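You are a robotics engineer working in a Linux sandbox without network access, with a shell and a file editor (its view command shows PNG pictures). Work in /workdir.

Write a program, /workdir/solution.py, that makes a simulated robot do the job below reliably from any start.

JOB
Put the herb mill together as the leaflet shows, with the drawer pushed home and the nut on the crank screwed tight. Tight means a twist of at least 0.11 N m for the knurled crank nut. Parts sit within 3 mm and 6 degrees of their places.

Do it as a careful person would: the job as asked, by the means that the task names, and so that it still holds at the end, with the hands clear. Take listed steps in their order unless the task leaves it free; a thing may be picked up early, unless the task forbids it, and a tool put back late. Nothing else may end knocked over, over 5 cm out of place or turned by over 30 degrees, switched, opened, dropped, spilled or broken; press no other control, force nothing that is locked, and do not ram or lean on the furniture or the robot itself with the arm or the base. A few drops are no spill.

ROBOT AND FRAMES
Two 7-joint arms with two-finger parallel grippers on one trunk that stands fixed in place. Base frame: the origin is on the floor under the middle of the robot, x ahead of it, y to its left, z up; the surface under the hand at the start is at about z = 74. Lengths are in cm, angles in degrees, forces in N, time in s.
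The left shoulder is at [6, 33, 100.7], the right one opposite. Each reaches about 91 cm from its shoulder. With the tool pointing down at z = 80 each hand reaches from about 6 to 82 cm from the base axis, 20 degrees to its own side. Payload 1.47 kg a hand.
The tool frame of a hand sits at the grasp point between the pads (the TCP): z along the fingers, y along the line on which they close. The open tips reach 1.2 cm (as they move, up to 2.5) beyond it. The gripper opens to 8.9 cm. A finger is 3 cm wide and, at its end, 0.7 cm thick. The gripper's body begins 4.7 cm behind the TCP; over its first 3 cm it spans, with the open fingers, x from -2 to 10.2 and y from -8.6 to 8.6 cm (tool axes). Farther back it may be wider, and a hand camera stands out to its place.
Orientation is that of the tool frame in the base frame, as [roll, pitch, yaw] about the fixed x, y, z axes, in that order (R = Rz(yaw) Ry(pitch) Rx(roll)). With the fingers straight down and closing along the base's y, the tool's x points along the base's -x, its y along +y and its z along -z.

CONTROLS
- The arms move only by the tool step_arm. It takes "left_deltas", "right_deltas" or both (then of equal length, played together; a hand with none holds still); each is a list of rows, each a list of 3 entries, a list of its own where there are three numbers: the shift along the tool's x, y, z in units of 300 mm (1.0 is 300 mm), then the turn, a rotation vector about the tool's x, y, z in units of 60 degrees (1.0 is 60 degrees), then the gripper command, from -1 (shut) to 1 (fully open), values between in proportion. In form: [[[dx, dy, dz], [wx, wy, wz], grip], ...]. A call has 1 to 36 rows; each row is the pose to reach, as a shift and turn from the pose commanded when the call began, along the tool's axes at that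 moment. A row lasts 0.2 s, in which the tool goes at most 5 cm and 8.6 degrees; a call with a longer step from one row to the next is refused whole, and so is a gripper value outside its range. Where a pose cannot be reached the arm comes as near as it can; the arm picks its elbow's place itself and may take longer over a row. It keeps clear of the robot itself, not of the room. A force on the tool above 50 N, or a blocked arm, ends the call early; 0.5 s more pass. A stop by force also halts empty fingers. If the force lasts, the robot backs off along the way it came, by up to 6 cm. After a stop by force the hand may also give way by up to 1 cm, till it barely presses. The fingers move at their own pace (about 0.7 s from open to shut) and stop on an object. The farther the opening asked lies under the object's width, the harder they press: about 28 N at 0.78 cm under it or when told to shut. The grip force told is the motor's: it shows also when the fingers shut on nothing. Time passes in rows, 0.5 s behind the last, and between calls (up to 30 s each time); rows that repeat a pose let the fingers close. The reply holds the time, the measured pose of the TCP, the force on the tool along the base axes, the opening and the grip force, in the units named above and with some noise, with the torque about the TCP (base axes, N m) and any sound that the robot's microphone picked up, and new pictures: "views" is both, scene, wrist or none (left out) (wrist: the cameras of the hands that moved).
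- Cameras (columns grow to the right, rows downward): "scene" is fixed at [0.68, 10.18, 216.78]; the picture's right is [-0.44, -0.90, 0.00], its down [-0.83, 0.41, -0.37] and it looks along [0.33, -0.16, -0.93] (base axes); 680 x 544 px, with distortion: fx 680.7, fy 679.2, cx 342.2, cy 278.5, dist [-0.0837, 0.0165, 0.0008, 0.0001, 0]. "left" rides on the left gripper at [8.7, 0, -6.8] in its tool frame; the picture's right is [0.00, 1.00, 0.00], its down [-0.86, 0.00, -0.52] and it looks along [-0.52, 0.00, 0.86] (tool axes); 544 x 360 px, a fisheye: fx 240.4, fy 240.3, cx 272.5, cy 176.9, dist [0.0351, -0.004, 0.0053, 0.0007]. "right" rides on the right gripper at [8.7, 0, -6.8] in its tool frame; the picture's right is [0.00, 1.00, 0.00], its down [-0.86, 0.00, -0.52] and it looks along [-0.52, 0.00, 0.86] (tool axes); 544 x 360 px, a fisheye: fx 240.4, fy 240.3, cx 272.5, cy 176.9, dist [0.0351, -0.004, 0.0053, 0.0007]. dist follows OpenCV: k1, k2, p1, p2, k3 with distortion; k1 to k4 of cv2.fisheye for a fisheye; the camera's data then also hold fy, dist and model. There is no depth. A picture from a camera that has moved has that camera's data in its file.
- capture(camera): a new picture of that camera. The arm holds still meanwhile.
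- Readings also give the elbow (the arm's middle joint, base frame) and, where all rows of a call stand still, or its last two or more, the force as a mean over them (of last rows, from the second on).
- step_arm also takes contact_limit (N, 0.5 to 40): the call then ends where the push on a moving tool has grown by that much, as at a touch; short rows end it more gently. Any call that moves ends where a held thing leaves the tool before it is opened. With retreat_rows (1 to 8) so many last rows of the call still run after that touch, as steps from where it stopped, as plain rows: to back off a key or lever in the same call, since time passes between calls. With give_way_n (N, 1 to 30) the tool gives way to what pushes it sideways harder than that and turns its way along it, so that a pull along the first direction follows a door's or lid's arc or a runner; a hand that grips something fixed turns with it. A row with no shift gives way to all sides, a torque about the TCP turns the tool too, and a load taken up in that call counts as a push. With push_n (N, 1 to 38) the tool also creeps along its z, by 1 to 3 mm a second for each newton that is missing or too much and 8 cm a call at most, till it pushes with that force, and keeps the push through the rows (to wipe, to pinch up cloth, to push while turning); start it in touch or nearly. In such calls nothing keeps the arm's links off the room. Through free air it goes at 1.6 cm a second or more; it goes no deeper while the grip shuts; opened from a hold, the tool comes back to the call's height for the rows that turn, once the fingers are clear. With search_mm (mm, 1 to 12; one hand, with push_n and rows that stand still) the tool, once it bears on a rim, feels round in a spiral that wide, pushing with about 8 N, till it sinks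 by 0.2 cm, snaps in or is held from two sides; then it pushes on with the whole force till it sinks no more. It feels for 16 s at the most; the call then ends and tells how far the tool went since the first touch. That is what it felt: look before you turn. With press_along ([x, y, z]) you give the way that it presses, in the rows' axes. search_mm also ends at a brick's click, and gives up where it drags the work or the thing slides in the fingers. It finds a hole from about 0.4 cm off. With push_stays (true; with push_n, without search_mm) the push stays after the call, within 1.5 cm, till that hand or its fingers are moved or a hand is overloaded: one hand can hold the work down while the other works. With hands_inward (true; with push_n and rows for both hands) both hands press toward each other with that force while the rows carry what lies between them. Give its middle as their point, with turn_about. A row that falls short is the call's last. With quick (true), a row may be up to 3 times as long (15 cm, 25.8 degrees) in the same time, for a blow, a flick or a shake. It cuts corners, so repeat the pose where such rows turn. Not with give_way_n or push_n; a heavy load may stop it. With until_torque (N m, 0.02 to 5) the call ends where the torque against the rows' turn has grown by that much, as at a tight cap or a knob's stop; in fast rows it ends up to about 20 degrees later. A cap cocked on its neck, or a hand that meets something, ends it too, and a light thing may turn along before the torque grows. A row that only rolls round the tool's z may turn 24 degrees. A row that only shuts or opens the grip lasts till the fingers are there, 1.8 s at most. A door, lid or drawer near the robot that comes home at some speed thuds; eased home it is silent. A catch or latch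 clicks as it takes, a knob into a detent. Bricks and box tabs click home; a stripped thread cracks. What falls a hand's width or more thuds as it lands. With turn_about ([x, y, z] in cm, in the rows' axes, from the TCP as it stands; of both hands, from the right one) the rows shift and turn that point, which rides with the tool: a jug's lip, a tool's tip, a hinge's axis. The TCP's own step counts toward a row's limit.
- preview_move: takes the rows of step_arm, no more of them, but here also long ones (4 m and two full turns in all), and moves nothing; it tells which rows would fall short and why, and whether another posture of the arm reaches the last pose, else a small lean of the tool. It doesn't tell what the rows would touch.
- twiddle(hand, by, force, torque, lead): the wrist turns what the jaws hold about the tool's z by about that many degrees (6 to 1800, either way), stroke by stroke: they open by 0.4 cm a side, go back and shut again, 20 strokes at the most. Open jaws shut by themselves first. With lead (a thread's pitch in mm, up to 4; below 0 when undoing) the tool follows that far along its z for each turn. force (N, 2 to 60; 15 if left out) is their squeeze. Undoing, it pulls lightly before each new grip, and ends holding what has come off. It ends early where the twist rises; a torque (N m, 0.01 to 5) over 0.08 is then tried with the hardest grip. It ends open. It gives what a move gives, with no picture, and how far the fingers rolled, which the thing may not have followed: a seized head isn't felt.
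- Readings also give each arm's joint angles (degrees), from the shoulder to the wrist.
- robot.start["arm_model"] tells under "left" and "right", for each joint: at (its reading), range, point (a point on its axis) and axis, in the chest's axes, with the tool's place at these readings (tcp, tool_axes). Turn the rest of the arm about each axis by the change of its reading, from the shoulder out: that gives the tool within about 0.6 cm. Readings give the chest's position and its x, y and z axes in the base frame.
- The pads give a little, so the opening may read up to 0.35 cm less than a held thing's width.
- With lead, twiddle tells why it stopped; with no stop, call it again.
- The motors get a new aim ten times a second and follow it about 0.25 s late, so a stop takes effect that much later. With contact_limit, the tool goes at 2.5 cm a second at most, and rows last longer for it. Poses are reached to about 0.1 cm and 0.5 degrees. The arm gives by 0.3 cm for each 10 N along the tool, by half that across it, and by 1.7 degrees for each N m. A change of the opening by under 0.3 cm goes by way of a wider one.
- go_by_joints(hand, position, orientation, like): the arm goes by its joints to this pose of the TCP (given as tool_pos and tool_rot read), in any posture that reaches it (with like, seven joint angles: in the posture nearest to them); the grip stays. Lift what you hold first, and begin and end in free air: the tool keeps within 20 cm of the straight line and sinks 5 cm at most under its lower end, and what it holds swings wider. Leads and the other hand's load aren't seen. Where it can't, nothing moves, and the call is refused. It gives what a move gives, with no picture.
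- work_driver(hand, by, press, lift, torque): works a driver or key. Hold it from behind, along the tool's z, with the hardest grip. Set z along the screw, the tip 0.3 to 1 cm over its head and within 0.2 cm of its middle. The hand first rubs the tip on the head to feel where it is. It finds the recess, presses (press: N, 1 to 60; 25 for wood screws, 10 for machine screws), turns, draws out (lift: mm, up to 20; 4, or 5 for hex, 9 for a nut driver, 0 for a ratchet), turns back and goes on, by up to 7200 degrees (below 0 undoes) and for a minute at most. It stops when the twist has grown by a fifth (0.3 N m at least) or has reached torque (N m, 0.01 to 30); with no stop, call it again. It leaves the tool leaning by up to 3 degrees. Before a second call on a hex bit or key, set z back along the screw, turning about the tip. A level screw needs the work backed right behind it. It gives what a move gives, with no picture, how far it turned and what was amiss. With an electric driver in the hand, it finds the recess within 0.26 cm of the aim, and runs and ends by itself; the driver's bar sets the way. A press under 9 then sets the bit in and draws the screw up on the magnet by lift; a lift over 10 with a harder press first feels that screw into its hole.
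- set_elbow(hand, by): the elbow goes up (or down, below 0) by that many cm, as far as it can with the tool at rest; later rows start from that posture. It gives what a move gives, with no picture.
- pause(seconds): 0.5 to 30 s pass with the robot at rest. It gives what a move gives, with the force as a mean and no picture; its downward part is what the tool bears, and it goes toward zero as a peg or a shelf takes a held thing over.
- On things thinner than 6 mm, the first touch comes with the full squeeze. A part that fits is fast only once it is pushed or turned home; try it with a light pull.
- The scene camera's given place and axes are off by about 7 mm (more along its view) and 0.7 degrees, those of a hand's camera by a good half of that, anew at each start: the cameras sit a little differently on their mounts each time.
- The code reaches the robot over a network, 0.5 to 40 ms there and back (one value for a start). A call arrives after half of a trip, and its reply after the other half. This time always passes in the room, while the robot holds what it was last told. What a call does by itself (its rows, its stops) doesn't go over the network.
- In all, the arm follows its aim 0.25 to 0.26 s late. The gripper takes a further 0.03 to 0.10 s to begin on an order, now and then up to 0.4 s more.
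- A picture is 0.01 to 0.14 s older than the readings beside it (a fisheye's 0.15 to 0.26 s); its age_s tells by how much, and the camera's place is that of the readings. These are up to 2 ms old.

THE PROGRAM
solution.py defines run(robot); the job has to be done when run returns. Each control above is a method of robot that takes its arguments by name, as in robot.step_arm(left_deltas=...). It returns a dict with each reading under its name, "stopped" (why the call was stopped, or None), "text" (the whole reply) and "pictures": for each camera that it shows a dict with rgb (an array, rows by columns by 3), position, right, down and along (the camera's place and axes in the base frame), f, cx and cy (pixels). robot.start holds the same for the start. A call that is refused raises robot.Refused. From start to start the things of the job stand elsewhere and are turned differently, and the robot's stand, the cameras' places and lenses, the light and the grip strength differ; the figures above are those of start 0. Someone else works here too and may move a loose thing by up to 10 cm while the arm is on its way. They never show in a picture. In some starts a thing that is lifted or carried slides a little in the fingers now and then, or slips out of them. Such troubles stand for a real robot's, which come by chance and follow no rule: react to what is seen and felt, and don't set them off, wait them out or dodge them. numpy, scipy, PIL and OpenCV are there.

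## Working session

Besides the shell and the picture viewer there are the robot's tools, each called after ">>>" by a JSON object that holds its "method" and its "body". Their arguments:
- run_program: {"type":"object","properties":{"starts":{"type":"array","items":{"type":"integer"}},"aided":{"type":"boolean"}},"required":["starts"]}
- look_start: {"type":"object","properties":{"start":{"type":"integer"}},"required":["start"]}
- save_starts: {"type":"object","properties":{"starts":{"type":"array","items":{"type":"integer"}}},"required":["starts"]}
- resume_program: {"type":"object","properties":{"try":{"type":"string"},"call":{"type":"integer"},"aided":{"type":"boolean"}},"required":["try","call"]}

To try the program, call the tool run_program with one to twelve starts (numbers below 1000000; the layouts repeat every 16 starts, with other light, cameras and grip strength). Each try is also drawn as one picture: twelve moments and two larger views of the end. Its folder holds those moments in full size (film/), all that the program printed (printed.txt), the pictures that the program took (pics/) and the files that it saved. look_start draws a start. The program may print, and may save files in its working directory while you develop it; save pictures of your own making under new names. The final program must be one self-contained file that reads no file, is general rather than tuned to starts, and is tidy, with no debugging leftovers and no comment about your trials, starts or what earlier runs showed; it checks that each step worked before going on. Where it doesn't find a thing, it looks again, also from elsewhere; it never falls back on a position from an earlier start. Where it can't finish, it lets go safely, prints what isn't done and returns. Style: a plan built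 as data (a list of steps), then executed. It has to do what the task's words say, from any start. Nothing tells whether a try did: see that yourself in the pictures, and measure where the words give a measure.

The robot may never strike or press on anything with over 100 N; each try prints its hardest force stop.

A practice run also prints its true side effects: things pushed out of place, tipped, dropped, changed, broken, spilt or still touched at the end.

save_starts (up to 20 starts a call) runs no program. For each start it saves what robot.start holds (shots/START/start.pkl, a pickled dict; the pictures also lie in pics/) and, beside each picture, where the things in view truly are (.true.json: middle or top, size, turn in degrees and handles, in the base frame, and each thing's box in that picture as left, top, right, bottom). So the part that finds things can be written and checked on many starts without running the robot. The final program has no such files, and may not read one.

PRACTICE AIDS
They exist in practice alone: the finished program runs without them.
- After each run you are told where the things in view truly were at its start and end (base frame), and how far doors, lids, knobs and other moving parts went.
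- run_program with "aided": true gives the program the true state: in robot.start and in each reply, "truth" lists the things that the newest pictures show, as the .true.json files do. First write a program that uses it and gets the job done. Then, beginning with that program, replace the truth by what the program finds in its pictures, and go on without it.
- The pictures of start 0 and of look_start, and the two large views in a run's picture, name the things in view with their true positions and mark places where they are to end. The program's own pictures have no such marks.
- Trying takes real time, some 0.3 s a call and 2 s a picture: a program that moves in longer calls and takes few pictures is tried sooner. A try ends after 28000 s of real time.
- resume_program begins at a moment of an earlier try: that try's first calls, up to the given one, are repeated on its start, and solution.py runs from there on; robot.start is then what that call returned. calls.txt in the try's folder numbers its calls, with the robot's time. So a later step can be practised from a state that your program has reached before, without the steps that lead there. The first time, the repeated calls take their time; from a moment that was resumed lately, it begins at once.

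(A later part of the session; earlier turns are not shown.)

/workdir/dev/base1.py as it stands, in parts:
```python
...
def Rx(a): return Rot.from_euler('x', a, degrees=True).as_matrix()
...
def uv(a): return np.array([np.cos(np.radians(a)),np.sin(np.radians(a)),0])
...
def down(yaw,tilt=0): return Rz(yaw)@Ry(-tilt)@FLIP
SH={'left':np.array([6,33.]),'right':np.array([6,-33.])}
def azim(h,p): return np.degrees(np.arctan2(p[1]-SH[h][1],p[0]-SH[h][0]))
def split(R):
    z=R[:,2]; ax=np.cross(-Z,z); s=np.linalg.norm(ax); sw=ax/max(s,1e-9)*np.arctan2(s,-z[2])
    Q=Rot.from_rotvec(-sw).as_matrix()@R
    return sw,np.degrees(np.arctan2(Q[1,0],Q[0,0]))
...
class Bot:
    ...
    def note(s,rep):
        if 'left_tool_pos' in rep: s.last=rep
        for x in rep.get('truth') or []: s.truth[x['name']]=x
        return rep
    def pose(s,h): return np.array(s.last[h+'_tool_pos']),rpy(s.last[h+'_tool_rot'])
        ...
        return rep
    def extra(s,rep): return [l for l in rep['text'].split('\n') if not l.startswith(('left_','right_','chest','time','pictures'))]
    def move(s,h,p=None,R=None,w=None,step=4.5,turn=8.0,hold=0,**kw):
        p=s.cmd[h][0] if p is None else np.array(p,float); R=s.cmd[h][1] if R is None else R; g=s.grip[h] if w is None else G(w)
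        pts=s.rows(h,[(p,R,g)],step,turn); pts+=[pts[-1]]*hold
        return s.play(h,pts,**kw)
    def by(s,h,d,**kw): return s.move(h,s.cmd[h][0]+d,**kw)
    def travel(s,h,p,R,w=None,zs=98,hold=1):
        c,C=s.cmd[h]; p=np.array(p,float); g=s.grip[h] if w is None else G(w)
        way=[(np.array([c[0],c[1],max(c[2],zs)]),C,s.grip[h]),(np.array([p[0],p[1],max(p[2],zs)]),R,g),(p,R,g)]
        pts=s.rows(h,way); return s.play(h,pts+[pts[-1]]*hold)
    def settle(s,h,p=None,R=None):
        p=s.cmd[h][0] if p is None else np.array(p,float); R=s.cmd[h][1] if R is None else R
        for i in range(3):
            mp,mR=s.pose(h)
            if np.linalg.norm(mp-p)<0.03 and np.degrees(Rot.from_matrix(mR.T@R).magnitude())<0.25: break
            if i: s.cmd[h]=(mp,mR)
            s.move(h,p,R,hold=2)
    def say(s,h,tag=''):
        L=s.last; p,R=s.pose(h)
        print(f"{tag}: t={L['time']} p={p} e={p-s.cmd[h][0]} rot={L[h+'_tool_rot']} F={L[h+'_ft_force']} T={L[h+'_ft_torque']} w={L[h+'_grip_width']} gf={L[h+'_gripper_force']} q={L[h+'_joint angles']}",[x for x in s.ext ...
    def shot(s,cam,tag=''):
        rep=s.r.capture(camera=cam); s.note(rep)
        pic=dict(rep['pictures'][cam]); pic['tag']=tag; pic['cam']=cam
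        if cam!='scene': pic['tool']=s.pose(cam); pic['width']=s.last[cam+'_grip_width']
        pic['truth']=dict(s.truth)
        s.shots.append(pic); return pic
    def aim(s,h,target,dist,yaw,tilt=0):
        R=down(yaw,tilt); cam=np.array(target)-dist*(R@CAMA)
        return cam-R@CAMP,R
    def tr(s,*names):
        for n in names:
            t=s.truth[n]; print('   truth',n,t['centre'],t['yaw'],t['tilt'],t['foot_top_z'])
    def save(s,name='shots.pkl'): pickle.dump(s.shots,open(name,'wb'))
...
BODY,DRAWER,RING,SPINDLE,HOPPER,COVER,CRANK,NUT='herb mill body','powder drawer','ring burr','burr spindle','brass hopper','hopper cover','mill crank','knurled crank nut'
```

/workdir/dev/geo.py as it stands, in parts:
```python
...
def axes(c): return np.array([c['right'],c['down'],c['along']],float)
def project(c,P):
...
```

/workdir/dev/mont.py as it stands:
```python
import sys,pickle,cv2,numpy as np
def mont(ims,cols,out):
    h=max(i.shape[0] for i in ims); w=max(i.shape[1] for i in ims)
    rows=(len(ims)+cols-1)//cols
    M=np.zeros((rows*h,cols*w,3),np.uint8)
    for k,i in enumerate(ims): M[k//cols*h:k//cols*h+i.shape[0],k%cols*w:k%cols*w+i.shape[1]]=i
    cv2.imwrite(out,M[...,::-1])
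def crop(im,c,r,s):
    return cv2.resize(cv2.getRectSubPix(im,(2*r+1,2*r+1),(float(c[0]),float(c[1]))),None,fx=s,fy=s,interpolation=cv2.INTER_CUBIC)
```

```bash
cd /workdir; sed -e 's/\["\(left\|right\) joints allow[^"]*"\(, \)\?/[/' runs/004_start12/printed.txt | cut -c1-215 | head -36; python3 -c "
import sys; sys.path.insert(0,'dev')
from mont import *; from geo import *
S=pickle.load(open('runs/004_start12/shots.pkl','rb'))
def cr(i,r,s,dz=0):
    c=S[i]; im=crop(c['rgb'],project(c,np.array(c['truth']['herb mill body']['centre'])+[0,0,dz]),r,s)
    return (255*(im/255.)**0.6).astype(np.uint8)
mont([cr(i,110,2.4,1) for i in (7,8,11,12,13,14)],3,'/tmp/a.png')
"
```

```text
park: t=3.0 p=[ 35.09 -42.01 108.07] e=[ 0.09 -0.01  0.07] rot=[180.0, 0.0, 89.8] F=[0.2, 0.3, 0.3] T=[-0.05, -0.02, 0.01] w=8.86 gf=0.0 q=[46.9, -50.5, -39.0, 126.5, -29.2, 96.0, -73.5] [] 
turn: t=5.9 p=[ 36.03  19.93 100.04] e=[ 0.03 -0.07  0.04] rot=[179.8, 0.0, -89.8] F=[-0.9, 0.6, 0.6] T=[-0.01, -0.03, 0.02] w=8.89 gf=0.0 q=[24.1, -29.0, -0.5, 138.5, -0.2, 70.7, -66.1] [] 
hold: t=7.0 p=[ 36.06  19.95 100.08] e=[ 0.06 -0.05  0.08] rot=[179.8, 0.0, -90.0] F=[0.0, 0.0, -0.2] T=[0.0, 0.02, -0.02] w=8.89 gf=0.0 q=[24.1, -29.0, -0.6, 138.4, -0.2, 70.8, -66.3] [] 
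down: t=8.6 p=[35.95 20.04 80.12] e=[-0.05  0.04  0.12] rot=[179.6, 0.1, -90.0] F=[-0.8, -0.2, -0.6] T=[0.05, 0.04, -0.03] w=8.89 gf=0.1 q=[24.2, -8.0, -0.9, 157.5, -0.1, 30.8, -66.6] [] 
hold: t=9.7 p=[35.93 20.04 80.11] e=[-0.07  0.04  0.11] rot=[179.8, 0.0, -90.0] F=[0.7, 0.6, 0.0] T=[-0.01, 0.01, 0.01] w=8.89 gf=0.1 q=[24.2, -8.1, -0.9, 157.7, -0.1, 30.6, -66.6] [] 
w8.9: t=10.8 p=[35.96 20.03 77.54] e=[-0.04  0.03  0.04] rot=[179.8, 0.0, -90.0] F=[0.8, -0.2, -0.2] T=[-0.01, 0.0, 0.01] w=8.89 gf=0.0 q=[24.2, -2.6, -0.8, 158.2, 0.1, 24.7, -66.7] [] 
touch: t=16.4 p=[35.98 19.89 75.24] e=[0. 0. 0.] rot=[179.8, 0.0, -90.0] F=[-1.0, -0.1, 1.7] T=[0.01, -0.01, 0.01] w=8.89 gf=0.0 q=[24.2, 2.6, -0.6, 158.1, 0.3, 19.4, -66.7] ["stopped in row 25 (left hand): the forc
pause: t=17.4 p=[35.99 19.89 75.24] e=[0.01 0.   0.  ] rot=[179.8, 0.0, -90.0] F=[-1.0, -0.3, 1.4] T=[0.01, -0.06, 0.0] w=8.89 gf=0.0 q=[24.2, 2.7, -0.6, 158.1, 0.3, 19.4, -66.7] [] 
w7.5: t=19.5 p=[36.02 20.14 77.51] e=[0.02 0.14 0.01] rot=[180.0, -0.1, -90.0] F=[0.2, 0.0, -0.7] T=[0.0, 0.02, -0.02] w=7.46 gf=0.1 q=[23.9, -2.7, -0.7, 158.4, 0.1, 24.2, -66.9] [] 
touch: t=24.1 p=[36.08 20.08 75.74] e=[0. 0. 0.] rot=[180.0, -0.1, -90.1] F=[-0.1, 0.7, 0.4] T=[0.0, 0.01, -0.02] w=7.46 gf=0.4 q=[23.9, 1.4, -0.6, 158.3, 0.2, 20.2, -67.0] ["stopped in row 20 (left hand): the force
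pause: t=25.1 p=[36.07 20.08 75.74] e=[-0.01  0.    0.  ] rot=[180.0, -0.1, -90.1] F=[-1.1, 0.5, 0.7] T=[0.0, 0.01, 0.02] w=7.46 gf=0.0 q=[23.9, 1.4, -0.6, 158.3, 0.2, 20.2, -67.0] [] 
w6: t=27.1 p=[35.95 19.94 77.49] e=[-0.05 -0.06 -0.01] rot=[-179.9, -0.1, -90.1] F=[0.8, 0.2, 0.2] T=[-0.03, 0.0, 0.0] w=6.0 gf=0.0 q=[23.9, -2.7, -0.4, 158.4, 0.1, 24.2, -66.7] [] 
touch: t=30.8 p=[35.94 19.99 76.1 ] e=[0. 0. 0.] rot=[180.0, -0.1, -90.1] F=[0.2, -0.4, 0.3] T=[0.02, 0.0, -0.01] w=6.0 gf=0.1 q=[23.9, 0.4, -0.4, 158.5, 0.2, 21.0, -66.7] ["stopped in row 15 (left hand): the force 
pause: t=31.8 p=[35.93 19.99 76.1 ] e=[-0.01  0.    0.  ] rot=[180.0, -0.1, -90.1] F=[0.0, -0.8, 1.5] T=[0.0, 0.02, 0.02] w=6.0 gf=0.0 q=[23.9, 0.4, -0.4, 158.5, 0.2, 21.0, -66.7] [] 
w4.5: t=34.0 p=[36.06 20.03 77.5 ] e=[0.06 0.03 0.  ] rot=[-179.9, -0.1, -90.1] F=[0.3, 0.4, -0.2] T=[0.0, 0.01, 0.02] w=4.5 gf=0.1 q=[23.7, -2.5, -0.4, 158.3, 0.1, 24.1, -66.8] [] 
touch: t=37.3 p=[36.03 20.03 76.35] e=[0. 0. 0.] rot=[-179.9, -0.1, -90.1] F=[-0.1, -0.1, 0.3] T=[0.02, -0.02, 0.03] w=4.5 gf=0.2 q=[23.7, -0.1, -0.4, 158.4, 0.2, 21.6, -66.9] ["stopped in row 14 (left hand): the fo
pause: t=38.3 p=[36.03 20.02 76.35] e=[ 0.   -0.01  0.  ] rot=[-179.9, -0.1, -90.1] F=[-0.1, -0.5, -0.2] T=[-0.01, -0.02, -0.02] w=4.5 gf=0.0 q=[23.7, -0.1, -0.4, 158.4, 0.2, 21.5, -66.9] [] 
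w3: t=40.4 p=[36.06 19.99 77.53] e=[ 0.06 -0.01  0.03] rot=[-179.9, -0.1, -90.1] F=[-0.3, -0.1, 0.7] T=[0.01, 0.02, 0.01] w=3.02 gf=0.1 q=[23.7, -2.6, -0.3, 158.3, 0.1, 24.2, -66.8] [] 
touch: t=43.4 p=[36.01 20.04 76.5 ] e=[0. 0. 0.] rot=[-179.9, -0.1, -90.1] F=[-0.2, -0.4, 0.0] T=[0.0, 0.0, 0.02] w=3.02 gf=0.1 q=[23.6, -0.4, -0.3, 158.4, 0.1, 21.8, -66.8] ["stopped in row 12 (left hand): the forc
pause: t=44.4 p=[36.   20.05 76.5 ] e=[-0.01  0.01  0.  ] rot=[-179.9, -0.1, -90.1] F=[-0.3, 0.4, 0.8] T=[0.05, -0.03, 0.01] w=3.02 gf=0.0 q=[23.6, -0.4, -0.3, 158.5, 0.1, 21.8, -66.9] [] 
w1.5: t=46.6 p=[35.92 19.96 77.55] e=[-0.08 -0.04  0.05] rot=[-179.9, -0.1, -90.1] F=[-0.4, 0.3, 0.5] T=[-0.02, -0.02, 0.02] w=1.46 gf=0.1 q=[23.7, -2.8, -0.1, 158.5, 0.1, 24.2, -66.6] [] 
touch: t=49.7 p=[36.04 19.95 76.54] e=[0. 0. 0.] rot=[-179.9, -0.1, -90.1] F=[0.2, 0.4, 0.4] T=[-0.01, -0.01, 0.0] w=1.46 gf=0.0 q=[23.6, -0.4, -0.1, 158.3, 0.1, 21.9, -66.7] ["stopped in row 13 (left hand): the for
pause: t=50.8 p=[36.04 19.95 76.54] e=[0. 0. 0.] rot=[-179.9, -0.1, -90.1] F=[-0.4, 0.0, -0.5] T=[-0.01, -0.01, 0.04] w=1.46 gf=0.0 q=[23.6, -0.4, -0.1, 158.4, 0.1, 21.9, -66.7] [] 
w0.3: t=52.8 p=[35.93 20.07 77.48] e=[-0.07  0.07 -0.02] rot=[-179.9, -0.1, -90.1] F=[0.3, 0.4, -0.5] T=[-0.04, -0.01, 0.01] w=0.39 gf=0.1 q=[23.5, -2.7, -0.2, 158.6, 0.1, 24.0, -66.8] [] 
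touch: t=55.7 p=[35.97 19.99 76.48] e=[0. 0. 0.] rot=[180.0, 0.0, -90.1] F=[-0.2, 0.0, 1.4] T=[-0.03, 0.01, 0.01] w=0.35 gf=0.1 q=[23.6, -0.3, -0.1, 158.4, 0.1, 21.9, -66.6] ["stopped in row 11 (left hand): the forc
pause: t=56.7 p=[35.98 19.98 76.48] e=[ 0.01 -0.01  0.  ] rot=[180.0, 0.0, -90.1] F=[-0.4, -0.3, -0.1] T=[0.03, 0.01, 0.02] w=0.34 gf=0.1 q=[23.6, -0.3, -0.1, 158.4, 0.1, 21.9, -66.6] [] 
look: t=62.4 p=[46.37  0.56 93.13] e=[-0.01  0.1   0.01] rot=[-179.8, 0.1, 32.0] F=[-0.8, 0.2, 0.5] T=[-0.01, 0.02, -0.02] w=8.89 gf=0.0 q=[22.7, 11.6, 17.3, 109.2, -3.9, 60.0, 73.6] [] 
look: t=64.3 p=[51.38  3.66 92.48] e=[ 0.02  0.08 -0.1 ] rot=[-179.8, 25.0, 32.1] F=[0.5, -0.3, 0.8] T=[0.05, 0.0, -0.02] w=8.89 gf=0.0 q=[11.6, 27.1, 16.0, 89.3, 14.2, 78.3, 54.2] [] 
look: t=68.1 p=[45.82 -1.69 93.2 ] e=[-0.04  0.09  0.08] rot=[-180.0, -0.1, -57.9] F=[-0.6, -0.3, 0.1] T=[-0.03, -0.02, -0.02] w=8.89 gf=0.1 q=[15.5, 14.2, 27.8, 107.0, -7.5, 60.5, -11.5] [] 
look: t=73.9 p=[44.14  1.07 93.2 ] e=[0.   0.09 0.08] rot=[180.0, 0.0, 122.2] F=[0.8, 0.0, -1.0] T=[-0.02, 0.0, -0.03] w=8.89 gf=0.1 q=[27.9, 7.4, 12.6, 114.2, -1.9, 58.6, 163.5] [] 
look: t=77.9 p=[41.71 -2.49 92.48] e=[ 0.03 -0.01 -0.01] rot=[179.8, -30.8, 32.1] F=[0.6, -0.2, 0.3] T=[-0.02, 0.01, 0.01] w=8.89 gf=0.0 q=[36.9, 9.3, 20.8, 117.1, -40.0, 60.6, 111.7] [] 
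front: t=83.9 p=[32.14 -8.48 87.86] e=[-0.07 -0.09  0.  ] rot=[179.9, 29.9, -148.1] F=[0.6, 0.0, -0.4] T=[-0.01, -0.02, -0.01] w=8.89 gf=0.1 q=[37.8, 17.6, 34.6, 115.2, -43.3, 66.1, -52.3] [] 
front: t=86.2 p=[30.87 -4.91 87.96] e=[-0.03  0.23  0.1 ] rot=[179.8, 29.9, -167.9] F=[0.3, -0.3, -1.1] T=[0.0, -0.03, 0.01] w=8.89 gf=0.1 q=[32.2, 2.6, 35.8, 133.5, -43.8, 48.1, -68.9] [] 
above: t=94.4 p=[45.07 -0.43 87.96] e=[ 0.07 -0.03 -0.04] rot=[180.0, 0.0, -58.2] F=[0.9, -0.7, 0.0] T=[0.02, 0.02, -0.01] w=6.49 gf=0.0 q=[20.5, 15.0, 21.3, 114.4, -6.8, 51.8, -12.8] [] 
touch plate: t=101.3 p=[45.08 -0.25 85.01] e=[0. 0. 0.] rot=[180.0, 0.0, -58.2] F=[0.6, 0.2, -0.3] T=[-0.01, -0.02, -0.03] w=6.49 gf=0.1 q=[20.8, 17.5, 20.7, 116.3, -8.3, 47.5, -11.9] ["stopped in row 32 (left hand)
grip collar: t=103.3 p=[44.92 -0.34 85.34] e=[-0.16 -0.09  0.03] rot=[179.9, 0.1, -58.1] F=[-2.9, 0.1, -0.1] T=[0.13, -0.22, 0.31] w=5.59 gf=28.2 q=[20.9, 17.2, 20.8, 116.1, -8.0, 48.2, -11.8] [] 
```

View /tmp/a.png

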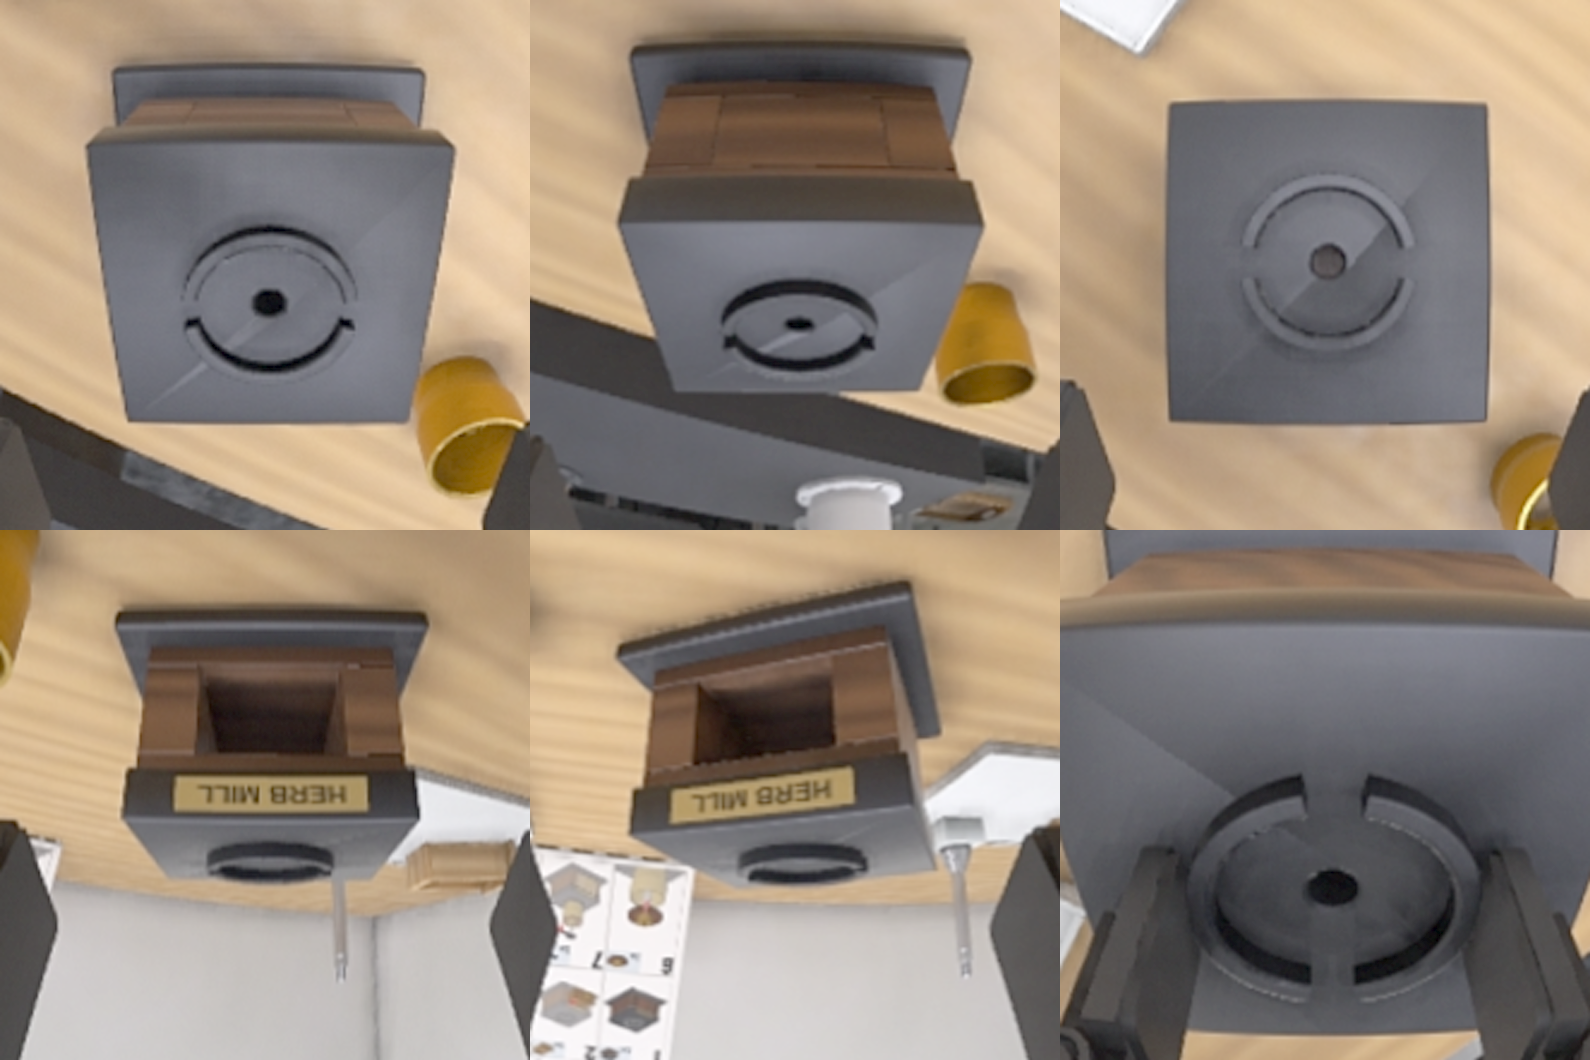

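```bash
cd /workdir/dev && python3 - <<'EOF'
s=open('base1.py').read()
s=s.replace("""if not l.startswith(('left_','right_','chest','time','pictures'))]""","""if not l.startswith(('left_','right_','chest','time','pictures')) and 'joints allow' not in l]""")
s=s.replace(""" q={L[h+'_joint angles']}",[x for x in s.extra(L)],L['stopped'] or '')""","""",[x.split('; the commanded')[0] for x in s.extra(L)])""")
s=s.replace("SIGN=1\n","""SIGN=1
def tip(w): return float(np.interp(w,[0.35,1.46,3,4.5,6,7.46,8.89],[2.48,2.54,2.5,2.35,2.1,1.74,1.24]))
import builtins
def print(*a):
    with open('log.txt','a') as f: builtins.print(*a,file=f)
""")
open('base1.py','w').write(s)
EOF
cat > exp3.py <<'EOF'
def run(robot):
    b=Bot(robot); h='left'
    b.move('right',[35,-42,108],down(90))
    b.move(h,[36,20,100],down(-30))
    b.move(h,[40,20,86],hold=2); b.say(h,'base')
    for d in ([.05,0,0],)*5+([-.05,0,0],)*5+([0,.05,0],)*5+([0,-.05,0],)*5+([0,0,-.3],)*4+([0,0,.3],)*2:
        b.by(h,d,hold=1); print(d,b.pose(h)[0],b.pose(h)[0]-b.cmd[h][0],b.last[h+'_tool_rot'],b.last[h+'_joint angles'])
    for i in range(3): b.note(robot.pause(seconds=1)); print(b.pose(h)[0])
    T=b.truth; c=np.array(T[BODY]['centre']); yaw=T[BODY]['yaw']
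    u=uv(yaw+90)
    p=c+u*8.5; p[2]=83.5
    b.travel(h,p,down(yaw+90),w=0,zs=92); b.say(h,'beside')
    b.by(h,-u*2,step=0.1,contact_limit=3); b.say(h,'touch')
    for i in range(8):
        b.by(h,-u*0.15,hold=3); b.say(h,'push')
        if np.linalg.norm(b.last[h+'_ft_force'])>28: break
    b.shot(h); b.tr(BODY)
    if np.linalg.norm(b.last[h+'_ft_force'])<28:
        b.by(h,-u*6,step=0.4,hold=2); b.say(h,'push'); b.shot(h); b.tr(BODY)
    b.by(h,u*2); b.by(h,[0,0,12]); b.shot(h); b.tr(BODY)
    b.save()
EOF
cat base1.py exp3.py > ../solution.py
```

```text
(no output)
```

>>> {"method": "run_program", "body": {"starts": [12], "aided": true}}

```text
start 12: the program ran to its end; ended at 62 s after 48 calls; force stops 0; side effects: none; picture: runs/005_start12/film.png
truly, at the start (base frame, cm): herb mill body middle [45.0, -0.4, 78.8], turned -58.0 degrees; powder drawer middle [61.0, 34.2, 77.0], turned -155.0 degrees; ring burr middle [75.3, 12.8, 75.1], turned 1.0 degrees; burr spindle middle [63.3, 18.3, 81.4], turned -90.0 degrees; brass hopper middle [41.2, -16.1, 76.8], turned -106.0 degrees; hopper cover middle [66.8, -50.8, 75.2], turned -153.0 degrees; mill crank middle [64.9, -19.9, 76.7], turned 167.0 degrees; knurled crank nut middle [74.1, -40.4, 75.7], turned -44.0 degrees; burr board middle [58.8, 26.4, 75.5], turned -90.0 degrees; crank board middle [66.0, -31.2, 74.5], turned -93.0 degrees
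truly, at the end (base frame, cm): herb mill body middle [39.8, -3.7, 78.8], turned -57.0 degrees; powder drawer middle [61.0, 34.2, 77.0], turned -155.0 degrees; ring burr middle [75.3, 12.8, 75.1], turned 1.0 degrees; burr spindle middle [63.3, 18.3, 81.4], turned -90.0 degrees; brass hopper middle [41.2, -16.1, 76.8], turned -106.0 degrees; hopper cover middle [66.8, -50.8, 75.2], turned -153.0 degrees; mill crank middle [64.9, -19.9, 76.7], turned 167.0 degrees; knurled crank nut middle [74.1, -40.4, 75.7], turned -44.0 degrees; burr board middle [58.8, 26.4, 75.5], turned -90.0 degrees; crank board middle [66.0, -31.2, 74.5], turned -93.0 degrees
```

```bash
cd /workdir; cat $(ls -d runs/* | tail -1)/log.txt | cut -c1-220
```

```text
base: t=9.1 p=[39.79 20.02 85.97] e=[-0.21  0.02 -0.03] rot=[179.8, 0.1, -29.8] F=[0.0, 0.6, -0.5] T=[0.0, 0.02, -0.04] w=8.89 gf=0.0 []
[0.05, 0, 0] [39.91 20.04 86.05] [-0.14  0.04  0.05] [179.8, 0.1, -29.8] [13.2, -10.8, 7.7, 147.6, 2.3, 43.2, -10.7]
[0.05, 0, 0] [39.99 19.99 86.08] [-0.11 -0.01  0.08] [179.8, 0.1, -29.8] [13.2, -10.7, 7.7, 147.4, 2.3, 43.2, -10.7]
[0.05, 0, 0] [40.07 19.93 86.02] [-0.08 -0.07  0.02] [179.8, 0.0, -29.8] [13.2, -10.5, 7.7, 147.4, 2.3, 43.1, -10.6]
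[0.05, 0, 0] [40.05 19.95 86.  ] [-0.15 -0.05  0.  ] [179.8, 0.1, -29.8] [13.2, -10.5, 7.7, 147.4, 2.3, 43.1, -10.6]
[0.05, 0, 0] [40.19 19.96 86.  ] [-0.06 -0.04  0.  ] [179.8, 0.1, -29.8] [13.2, -10.2, 7.7, 147.1, 2.2, 43.1, -10.7]
[-0.05, 0, 0] [40.19 19.95 86.  ] [-0.01 -0.05  0.  ] [179.8, 0.1, -29.8] [13.2, -10.2, 7.7, 147.2, 2.2, 43.1, -10.7]
[-0.05, 0, 0] [40.12 19.99 86.06] [-0.03 -0.01  0.06] [179.8, 0.1, -29.8] [13.2, -10.4, 7.6, 147.2, 2.3, 43.2, -10.7]
[-0.05, 0, 0] [40.13 19.98 86.07] [ 0.03 -0.02  0.07] [179.8, 0.1, -29.8] [13.2, -10.4, 7.6, 147.2, 2.3, 43.2, -10.7]
[-0.05, 0, 0] [40.08 19.99 86.04] [ 0.03 -0.01  0.04] [179.8, 0.1, -29.8] [13.2, -10.6, 7.7, 147.4, 2.3, 43.2, -10.7]
[-0.05, 0, 0] [40.   20.05 86.07] [0.   0.05 0.07] [179.8, 0.1, -29.8] [13.2, -10.7, 7.6, 147.5, 2.3, 43.2, -10.8]
[0, 0.05, 0] [39.97 20.07 85.96] [-0.03  0.02 -0.04] [179.8, 0.1, -29.8] [13.2, -10.6, 7.6, 147.6, 2.3, 43.0, -10.8]
[0, 0.05, 0] [39.97 20.07 85.97] [-0.03 -0.03 -0.03] [179.8, 0.1, -29.8] [13.2, -10.6, 7.6, 147.6, 2.3, 43.0, -10.8]
[0, 0.05, 0] [40.05 20.13 85.95] [ 0.05 -0.02 -0.05] [179.8, 0.1, -29.8] [13.1, -10.5, 7.5, 147.5, 2.3, 43.0, -10.9]
[0, 0.05, 0] [40.04 20.13 85.95] [ 0.04 -0.07 -0.05] [179.8, 0.1, -29.8] [13.1, -10.5, 7.5, 147.5, 2.3, 43.0, -10.9]
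[0, 0.05, 0] [40.05 20.13 85.95] [ 0.05 -0.12 -0.05] [179.8, 0.1, -29.8] [13.1, -10.5, 7.5, 147.5, 2.3, 43.0, -10.9]
[0, -0.05, 0] [40.07 20.14 86.06] [ 0.07 -0.06  0.06] [179.8, 0.1, -29.8] [13.1, -10.7, 7.5, 147.5, 2.3, 43.2, -10.9]
[0, -0.05, 0] [40.06 20.14 86.05] [ 0.06 -0.01  0.05] [179.8, 0.1, -29.8] [13.1, -10.7, 7.5, 147.5, 2.3, 43.2, -10.9]
[0, -0.05, 0] [40.07 19.99 85.94] [ 0.07 -0.11 -0.06] [179.8, 0.1, -29.8] [13.2, -10.4, 7.7, 147.4, 2.3, 43.0, -10.7]
[0, -0.05, 0] [40.07 20.01 86.06] [ 0.07 -0.04  0.06] [179.8, 0.1, -29.8] [13.2, -10.6, 7.7, 147.4, 2.3, 43.2, -10.7]
[0, -0.05, 0] [40.06 20.01 86.06] [0.06 0.01 0.06] [179.8, 0.1, -29.8] [13.2, -10.5, 7.7, 147.4, 2.3, 43.2, -10.7]
[0, 0, -0.3] [40.01 19.98 85.74] [ 0.01 -0.02  0.04] [179.8, 0.1, -29.8] [13.2, -10.2, 7.7, 147.6, 2.3, 42.6, -10.7]
[0, 0, -0.3] [40.02 19.99 85.46] [ 0.02 -0.01  0.06] [179.8, 0.1, -29.8] [13.2, -9.8, 7.7, 147.8, 2.2, 42.0, -10.6]
[0, 0, -0.3] [40.06 19.97 85.1 ] [ 0.06 -0.03 -0.  ] [179.8, 0.1, -29.8] [13.2, -9.3, 7.8, 148.0, 2.1, 41.3, -10.6]
[0, 0, -0.3] [40.04 19.98 84.78] [ 0.04 -0.02 -0.02] [179.8, 0.1, -29.8] [13.2, -8.8, 7.8, 148.2, 2.1, 40.7, -10.5]
[0, 0, 0.3] [40.03 19.97 85.12] [ 0.03 -0.03  0.02] [179.8, 0.0, -29.8] [13.2, -9.3, 7.8, 148.0, 2.1, 41.3, -10.6]
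[0, 0, 0.3] [40.   20.01 85.44] [0.   0.01 0.04] [179.8, 0.1, -29.8] [13.2, -9.8, 7.7, 147.9, 2.2, 41.9, -10.6]
[40.   20.01 85.43]
[40.   20.01 85.43]
[40.   20.01 85.43]
beside: t=41.0 p=[52.4   4.16 83.46] e=[ 0.19  0.06 -0.04] rot=[-179.9, -0.2, 32.1] F=[1.0, 0.2, -0.4] T=[0.01, -0.03, -0.02] w=0.0 gf=22.4 []
touch: t=45.3 p=[50.95  3.25 83.51] e=[0. 0. 0.] rot=[-180.0, -0.2, 32.1] F=[0.5, 0.6, -0.1] T=[-0.03, -0.02, 0.0] w=0.0 gf=21.5 ['stopped in row 19 (left hand): the force on the tool changed by as much as was asked']
push: t=46.6 p=[50.94  3.25 83.51] e=[0.12 0.08 0.  ] rot=[-180.0, -0.3, 32.2] F=[1.5, 1.8, 0.4] T=[-0.02, -0.01, -0.05] w=0.0 gf=22.3 []
push: t=48.0 p=[50.94  3.25 83.52] e=[0.24 0.16 0.01] rot=[179.9, -0.4, 32.3] F=[6.1, 0.9, 0.3] T=[0.01, -0.02, 0.02] w=0.0 gf=22.0 []
push: t=49.3 p=[50.94  3.25 83.52] e=[0.37 0.24 0.01] rot=[179.9, -0.4, 32.3] F=[5.8, 3.0, 0.6] T=[0.05, -0.04, -0.02] w=0.0 gf=22.5 []
push: t=50.6 p=[50.93  3.26 83.53] e=[0.49 0.33 0.02] rot=[179.8, -0.6, 32.5] F=[8.9, 2.9, 0.0] T=[0.05, -0.08, 0.02] w=0.0 gf=22.3 []
push: t=52.0 p=[50.93  3.26 83.53] e=[0.62 0.41 0.02] rot=[179.9, -0.6, 32.6] F=[10.9, 4.7, 0.2] T=[0.05, -0.09, 0.03] w=0.0 gf=21.8 []
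push: t=53.3 p=[50.93  3.26 83.53] e=[0.74 0.49 0.02] rot=[179.9, -0.7, 32.6] F=[11.4, 5.2, 0.4] T=[0.08, -0.04, 0.01] w=0.0 gf=21.7 []
push: t=54.6 p=[50.92  3.26 83.53] e=[0.86 0.57 0.02] rot=[179.9, -0.7, 32.8] F=[14.0, 7.4, -0.4] T=[0.04, -0.13, -0.01] w=0.0 gf=22.0 []
push: t=56.0 p=[50.73  3.3  83.54] e=[0.8  0.69 0.03] rot=[179.9, -0.7, 32.8] F=[12.4, 7.6, -0.4] T=[0.02, -0.08, 0.0] w=0.0 gf=22.2 []
   truth herb mill body [44.9, -0.5, 78.8] -57.0 0 [74.0, 83.7]
push: t=60.0 p=[45.66  0.11 83.61] e=[0.82 0.68 0.1 ] rot=[179.8, -0.7, 32.9] F=[13.8, 8.1, -1.5] T=[0.04, -0.12, -0.02] w=0.0 gf=22.2 []
   truth herb mill body [39.8, -3.7, 78.8] -57.0 0 [74.0, 83.7]
   truth herb mill body [39.8, -3.7, 78.8] -57.0 0 [74.0, 83.7]
```

```bash
cd /workdir; python3 -c "
import sys; sys.path.insert(0,'dev')
from mont import *; from geo import *
from scipy.spatial.transform import Rotation as Rot
np.set_printoptions(precision=3,suppress=True,linewidth=170)
for f in ('runs/004_start12/shots.pkl','runs/003_start2/shots.pkl'):
  S=pickle.load(open(f,'rb'))
  for c in S[5::4]:
    p,R=c['tool']; print(c['cam'],R.T@(c['position']-p),(axes(c)@R).ravel(),c['age_s'],c['f'],c['dist'])
S=pickle.load(open('runs/004_start12/shots.pkl','rb'))
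mont([(255*(S[i]['rgb'][150:]/255.)**0.6).astype(np.uint8) for i in (0,2,3,4,5,6)],3,'/tmp/a.png')
"; python3 -c "import torch" ; python3 -c "import numba"; python3 -c "import matplotlib; print(matplotlib.__version__)"
```

```text
left [ 8.612  0.063 -6.785] [ 0.     1.    -0.001 -0.855 -0.    -0.518 -0.518  0.001  0.855] 0.237 240.4 [ 0.035 -0.004  0.005  0.001]
left [ 8.555  0.024 -6.735] [-0.001  1.    -0.    -0.855 -0.001 -0.518 -0.518 -0.001  0.855] 0.227 240.4 [ 0.035 -0.004  0.005  0.001]
left [ 8.697  0.072 -6.766] [-0.002  1.    -0.001 -0.856 -0.002 -0.517 -0.517 -0.001  0.856] 0.232 240.4 [ 0.035 -0.004  0.005  0.001]
left [ 8.625 -0.053 -6.805] [-0.001  1.     0.001 -0.856 -0.    -0.518 -0.518 -0.001  0.855] 0.232 240.4 [ 0.035 -0.004  0.005  0.001]
right [ 8.693 -0.028 -6.757] [-0.001  1.     0.    -0.856 -0.    -0.517 -0.517 -0.     0.856] 0.225 240.4 [ 0.035 -0.004  0.005  0.001]
right [ 8.7    0.016 -6.762] [ 0.     1.     0.    -0.856  0.    -0.517 -0.517 -0.     0.856] 0.209 240.4 [ 0.035 -0.004  0.005  0.001]
right [ 8.691 -0.022 -6.734] [-0.001  1.    -0.    -0.855 -0.001 -0.518 -0.518 -0.     0.855] 0.229 240.4 [ 0.035 -0.004  0.005  0.001]
right [ 8.632 -0.003 -6.745] [-0.001  1.     0.    -0.856 -0.001 -0.517 -0.517 -0.001  0.856] 0.213 240.4 [ 0.035 -0.004  0.005  0.001]
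right [ 8.68   0.041 -6.695] [-0.002  1.    -0.    -0.856 -0.002 -0.517 -0.517 -0.001  0.856] 0.222 240.4 [ 0.035 -0.004  0.005  0.001]
right [ 8.668 -0.017 -6.775] [-0.001  1.     0.001 -0.856 -0.    -0.517 -0.517 -0.001  0.856] 0.23 240.4 [ 0.035 -0.004  0.005  0.001]
right [ 8.666  0.002 -6.768] [-0.001  1.     0.001 -0.856 -0.    -0.516 -0.516 -0.001  0.856] 0.208 240.4 [ 0.035 -0.004  0.005  0.001]
right [ 8.665 -0.045 -6.74 ] [ 0.     1.     0.    -0.856  0.    -0.517 -0.517 -0.     0.856] 0.218 240.4 [ 0.035 -0.004  0.005  0.001]
left [ 8.6   -0.072 -6.75 ] [-0.001  1.    -0.001 -0.856 -0.001 -0.517 -0.517  0.     0.856] 0.224 240.4 [ 0.035 -0.004  0.005  0.001]
left [ 8.688 -0.097 -6.747] [-0.     1.     0.001 -0.856  0.    -0.517 -0.517 -0.001  0.856] 0.207 240.4 [ 0.035 -0.004  0.005  0.001]
left [ 8.698 -0.075 -6.745] [-0.001  1.     0.    -0.856 -0.001 -0.518 -0.518 -0.001  0.856] 0.218 240.4 [ 0.035 -0.004  0.005  0.001]Traceback (most recent call last):
  File "<string>", line 1, in <module>
    import torch
ModuleNotFoundError: No module named 'torch'
Traceback (most recent call last):
  File "<string>", line 1, in <module>
    import numba
ModuleNotFoundError: No module named 'numba'
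Traceback (most recent call last):
  File "<string>", line 1, in <module>
    import matplotlib; print(matplotlib.__version__)
    ^^^^^^^^^^^^^^^^^
ModuleNotFoundError: No module named 'matplotlib'
```

View /tmp/a.png

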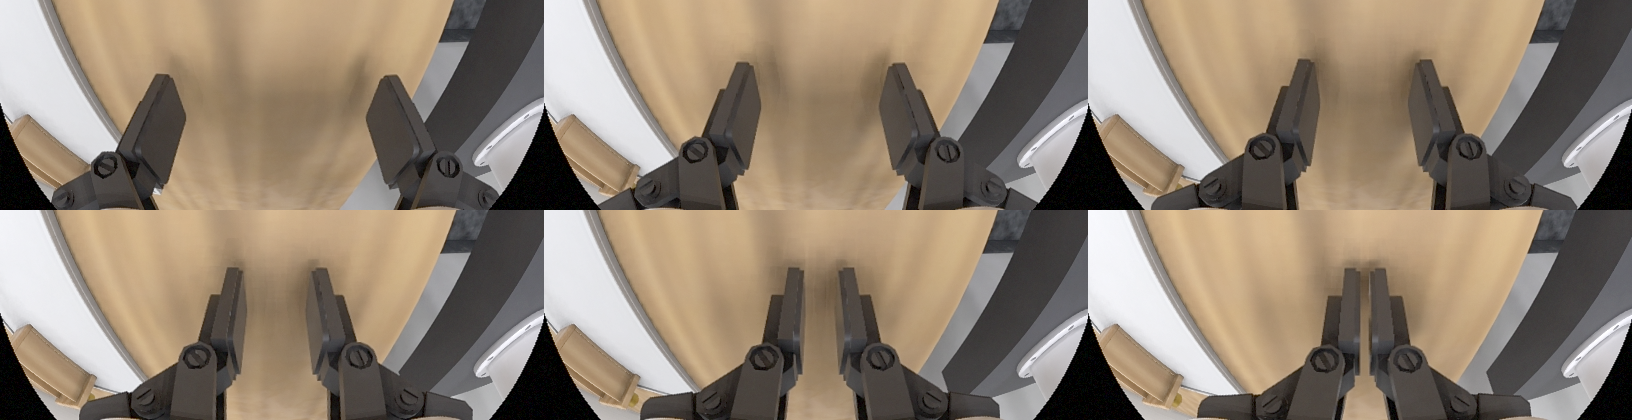

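```bash
cd /workdir/dev && cat > exp4.py <<'EOF'
def run(robot):
    b=Bot(robot)
    PARK={'left':([30,42,104],down(-60)),'right':([30,-42,104],down(60))}
    for h in SH: b.move(h,*PARK[h])
    b.shot('scene'); T=b.truth
    rep=robot.capture(camera='left'); print(rep.keys(),rep['text'])
    c=np.array(T[BODY]['centre'])
    for h in SH:
        a=azim(h,c)
        for da,t,d in ((-120,0,20),(-40,0,20),(40,0,20),(120,0,20),(0,31,22),(0,-15,30)):
            p,R=b.aim(h,c+[0,0,4],d,a+da,t); b.travel(h,p,R,zs=93); b.shot(h,BODY)
        b.travel(h,*PARK[h])
    for name,h,z,w in ((RING,'left',0.4,7),(HOPPER,'right',3.0,8),(NUT,'right',0.4,5),(COVER,'right',1.2,5),(SPINDLE,'left',9,3),(DRAWER,'left',1.5,8.9)):
        t=T[name]; c=np.array(t['centre']); a=azim(h,c); o='left' if h=='right' else 'right'; sg=1 if o=='left' else -1
        d={SPINDLE:24,DRAWER:21,HOPPER:20}.get(name,17)
        for da,tl in ((-110,0),(0,0),(110,0),(0,31)):
            p,R=b.aim(h,c,d,a+da,tl); p[2]=max(p[2],87 if name==RING or name==HOPPER else 0); b.travel(h,p,R,w=8.9,zs=p[2] if da>-100 else 98); b.shot(h,name)
        yaw={RING:t['yaw']+180,HOPPER:180-20,NUT:150,COVER:0,SPINDLE:a,DRAWER:t['yaw']+90}[name]
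        p=c.copy(); p[2]=t['foot_top_z'][0]+z+2.4
        b.travel(h,p+[0,0,5],down(yaw),w=w,zs=92); b.move(h,p,step=1,hold=1); b.settle(h); b.shot(h,name+' open'); b.say(h,name)
        b.move(h,w=0,hold=1); b.say(h,'shut'); b.shot(h,name+' shut')
        b.by(h,[0,0,3],step=1); b.say(h,'lift')
        q=np.array([44,-sg*6,104.]); b.travel(h,q,down(-sg*70 if name!=DRAWER else -sg*90),zs=100); b.shot(h,name+' held'); b.tr(name)
        ctr=q-[0,0,p[2]-c[2]]
        pp,R=b.aim(o,ctr,21,sg*90,-50); b.move(o,pp+[0,sg*8,0],R); b.move(o,pp,R,hold=1); b.shot(o,name+' side')
        b.move(h,q,down(0 if name!=DRAWER else -sg*0),hold=1); b.shot(o,name+' side2')
        b.move(h,q+[0,-sg*2,0],Rx(sg*55)@down(0),hold=1); b.shot(o,name+' under')
        b.move(h,q,down(0)); b.move(o,pp+[0,sg*8,0]); b.move(o,*PARK[o])
        b.travel(h,p+[0,0,3],down(yaw),zs=100); b.settle(h); b.move(h,p,step=0.2,contact_limit=5); b.say(h,'back'); b.move(h,w=w,hold=1); b.shot(h,name+' back'); b.tr(name)
        b.travel(h,*PARK[h],zs=100)
        b.save()
EOF
cat base1.py exp4.py > ../solution.py
```

```text
(no output)
```

>>> {"method": "run_program", "body": {"starts": [3], "aided": true}}

```text
start 3: the program ran to its end; ended at 505 s after 255 calls; force stops 0; side effects: pressed on wallx+ with the arm or base; picture: runs/006_start3/film.png
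truly, at the start (base frame, cm): herb mill body middle [58.5, -1.3, 78.8], turned -86.0 degrees; powder drawer middle [67.6, 30.7, 77.0], turned -72.0 degrees; ring burr middle [44.2, 8.5, 75.1], turned -7.0 degrees; burr spindle middle [67.8, 19.7, 81.4], turned -102.0 degrees; brass hopper middle [45.6, -3.6, 76.8], turned 35.0 degrees; hopper cover middle [53.4, -38.9, 76.0], turned -113.0 degrees; mill crank middle [72.7, 3.1, 75.9], turned 97.0 degrees; knurled crank nut middle [51.1, -14.1, 74.9], turned -33.0 degrees; crank board middle [59.4, -32.6, 74.5], turned -96.0 degrees; burr board middle [65.1, 28.5, 75.5], turned -102.0 degrees
truly, at the end (base frame, cm): herb mill body middle [58.5, -1.3, 78.8], turned -86.0 degrees; powder drawer middle [63.3, 24.1, 77.0], turned -73.0 degrees; ring burr middle [44.2, 8.5, 75.1], turned -7.0 degrees; burr spindle middle [67.9, 19.8, 81.4], turned -109.0 degrees; brass hopper middle [45.6, -3.5, 76.8], turned 35.0 degrees; hopper cover middle [52.9, -37.0, 76.0], turned -119.0 degrees; mill crank middle [72.7, 3.1, 75.9], turned 97.0 degrees; knurled crank nut middle [51.0, -14.2, 74.9], turned -34.0 degrees; crank board middle [59.4, -32.6, 74.5], turned -96.0 degrees
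```

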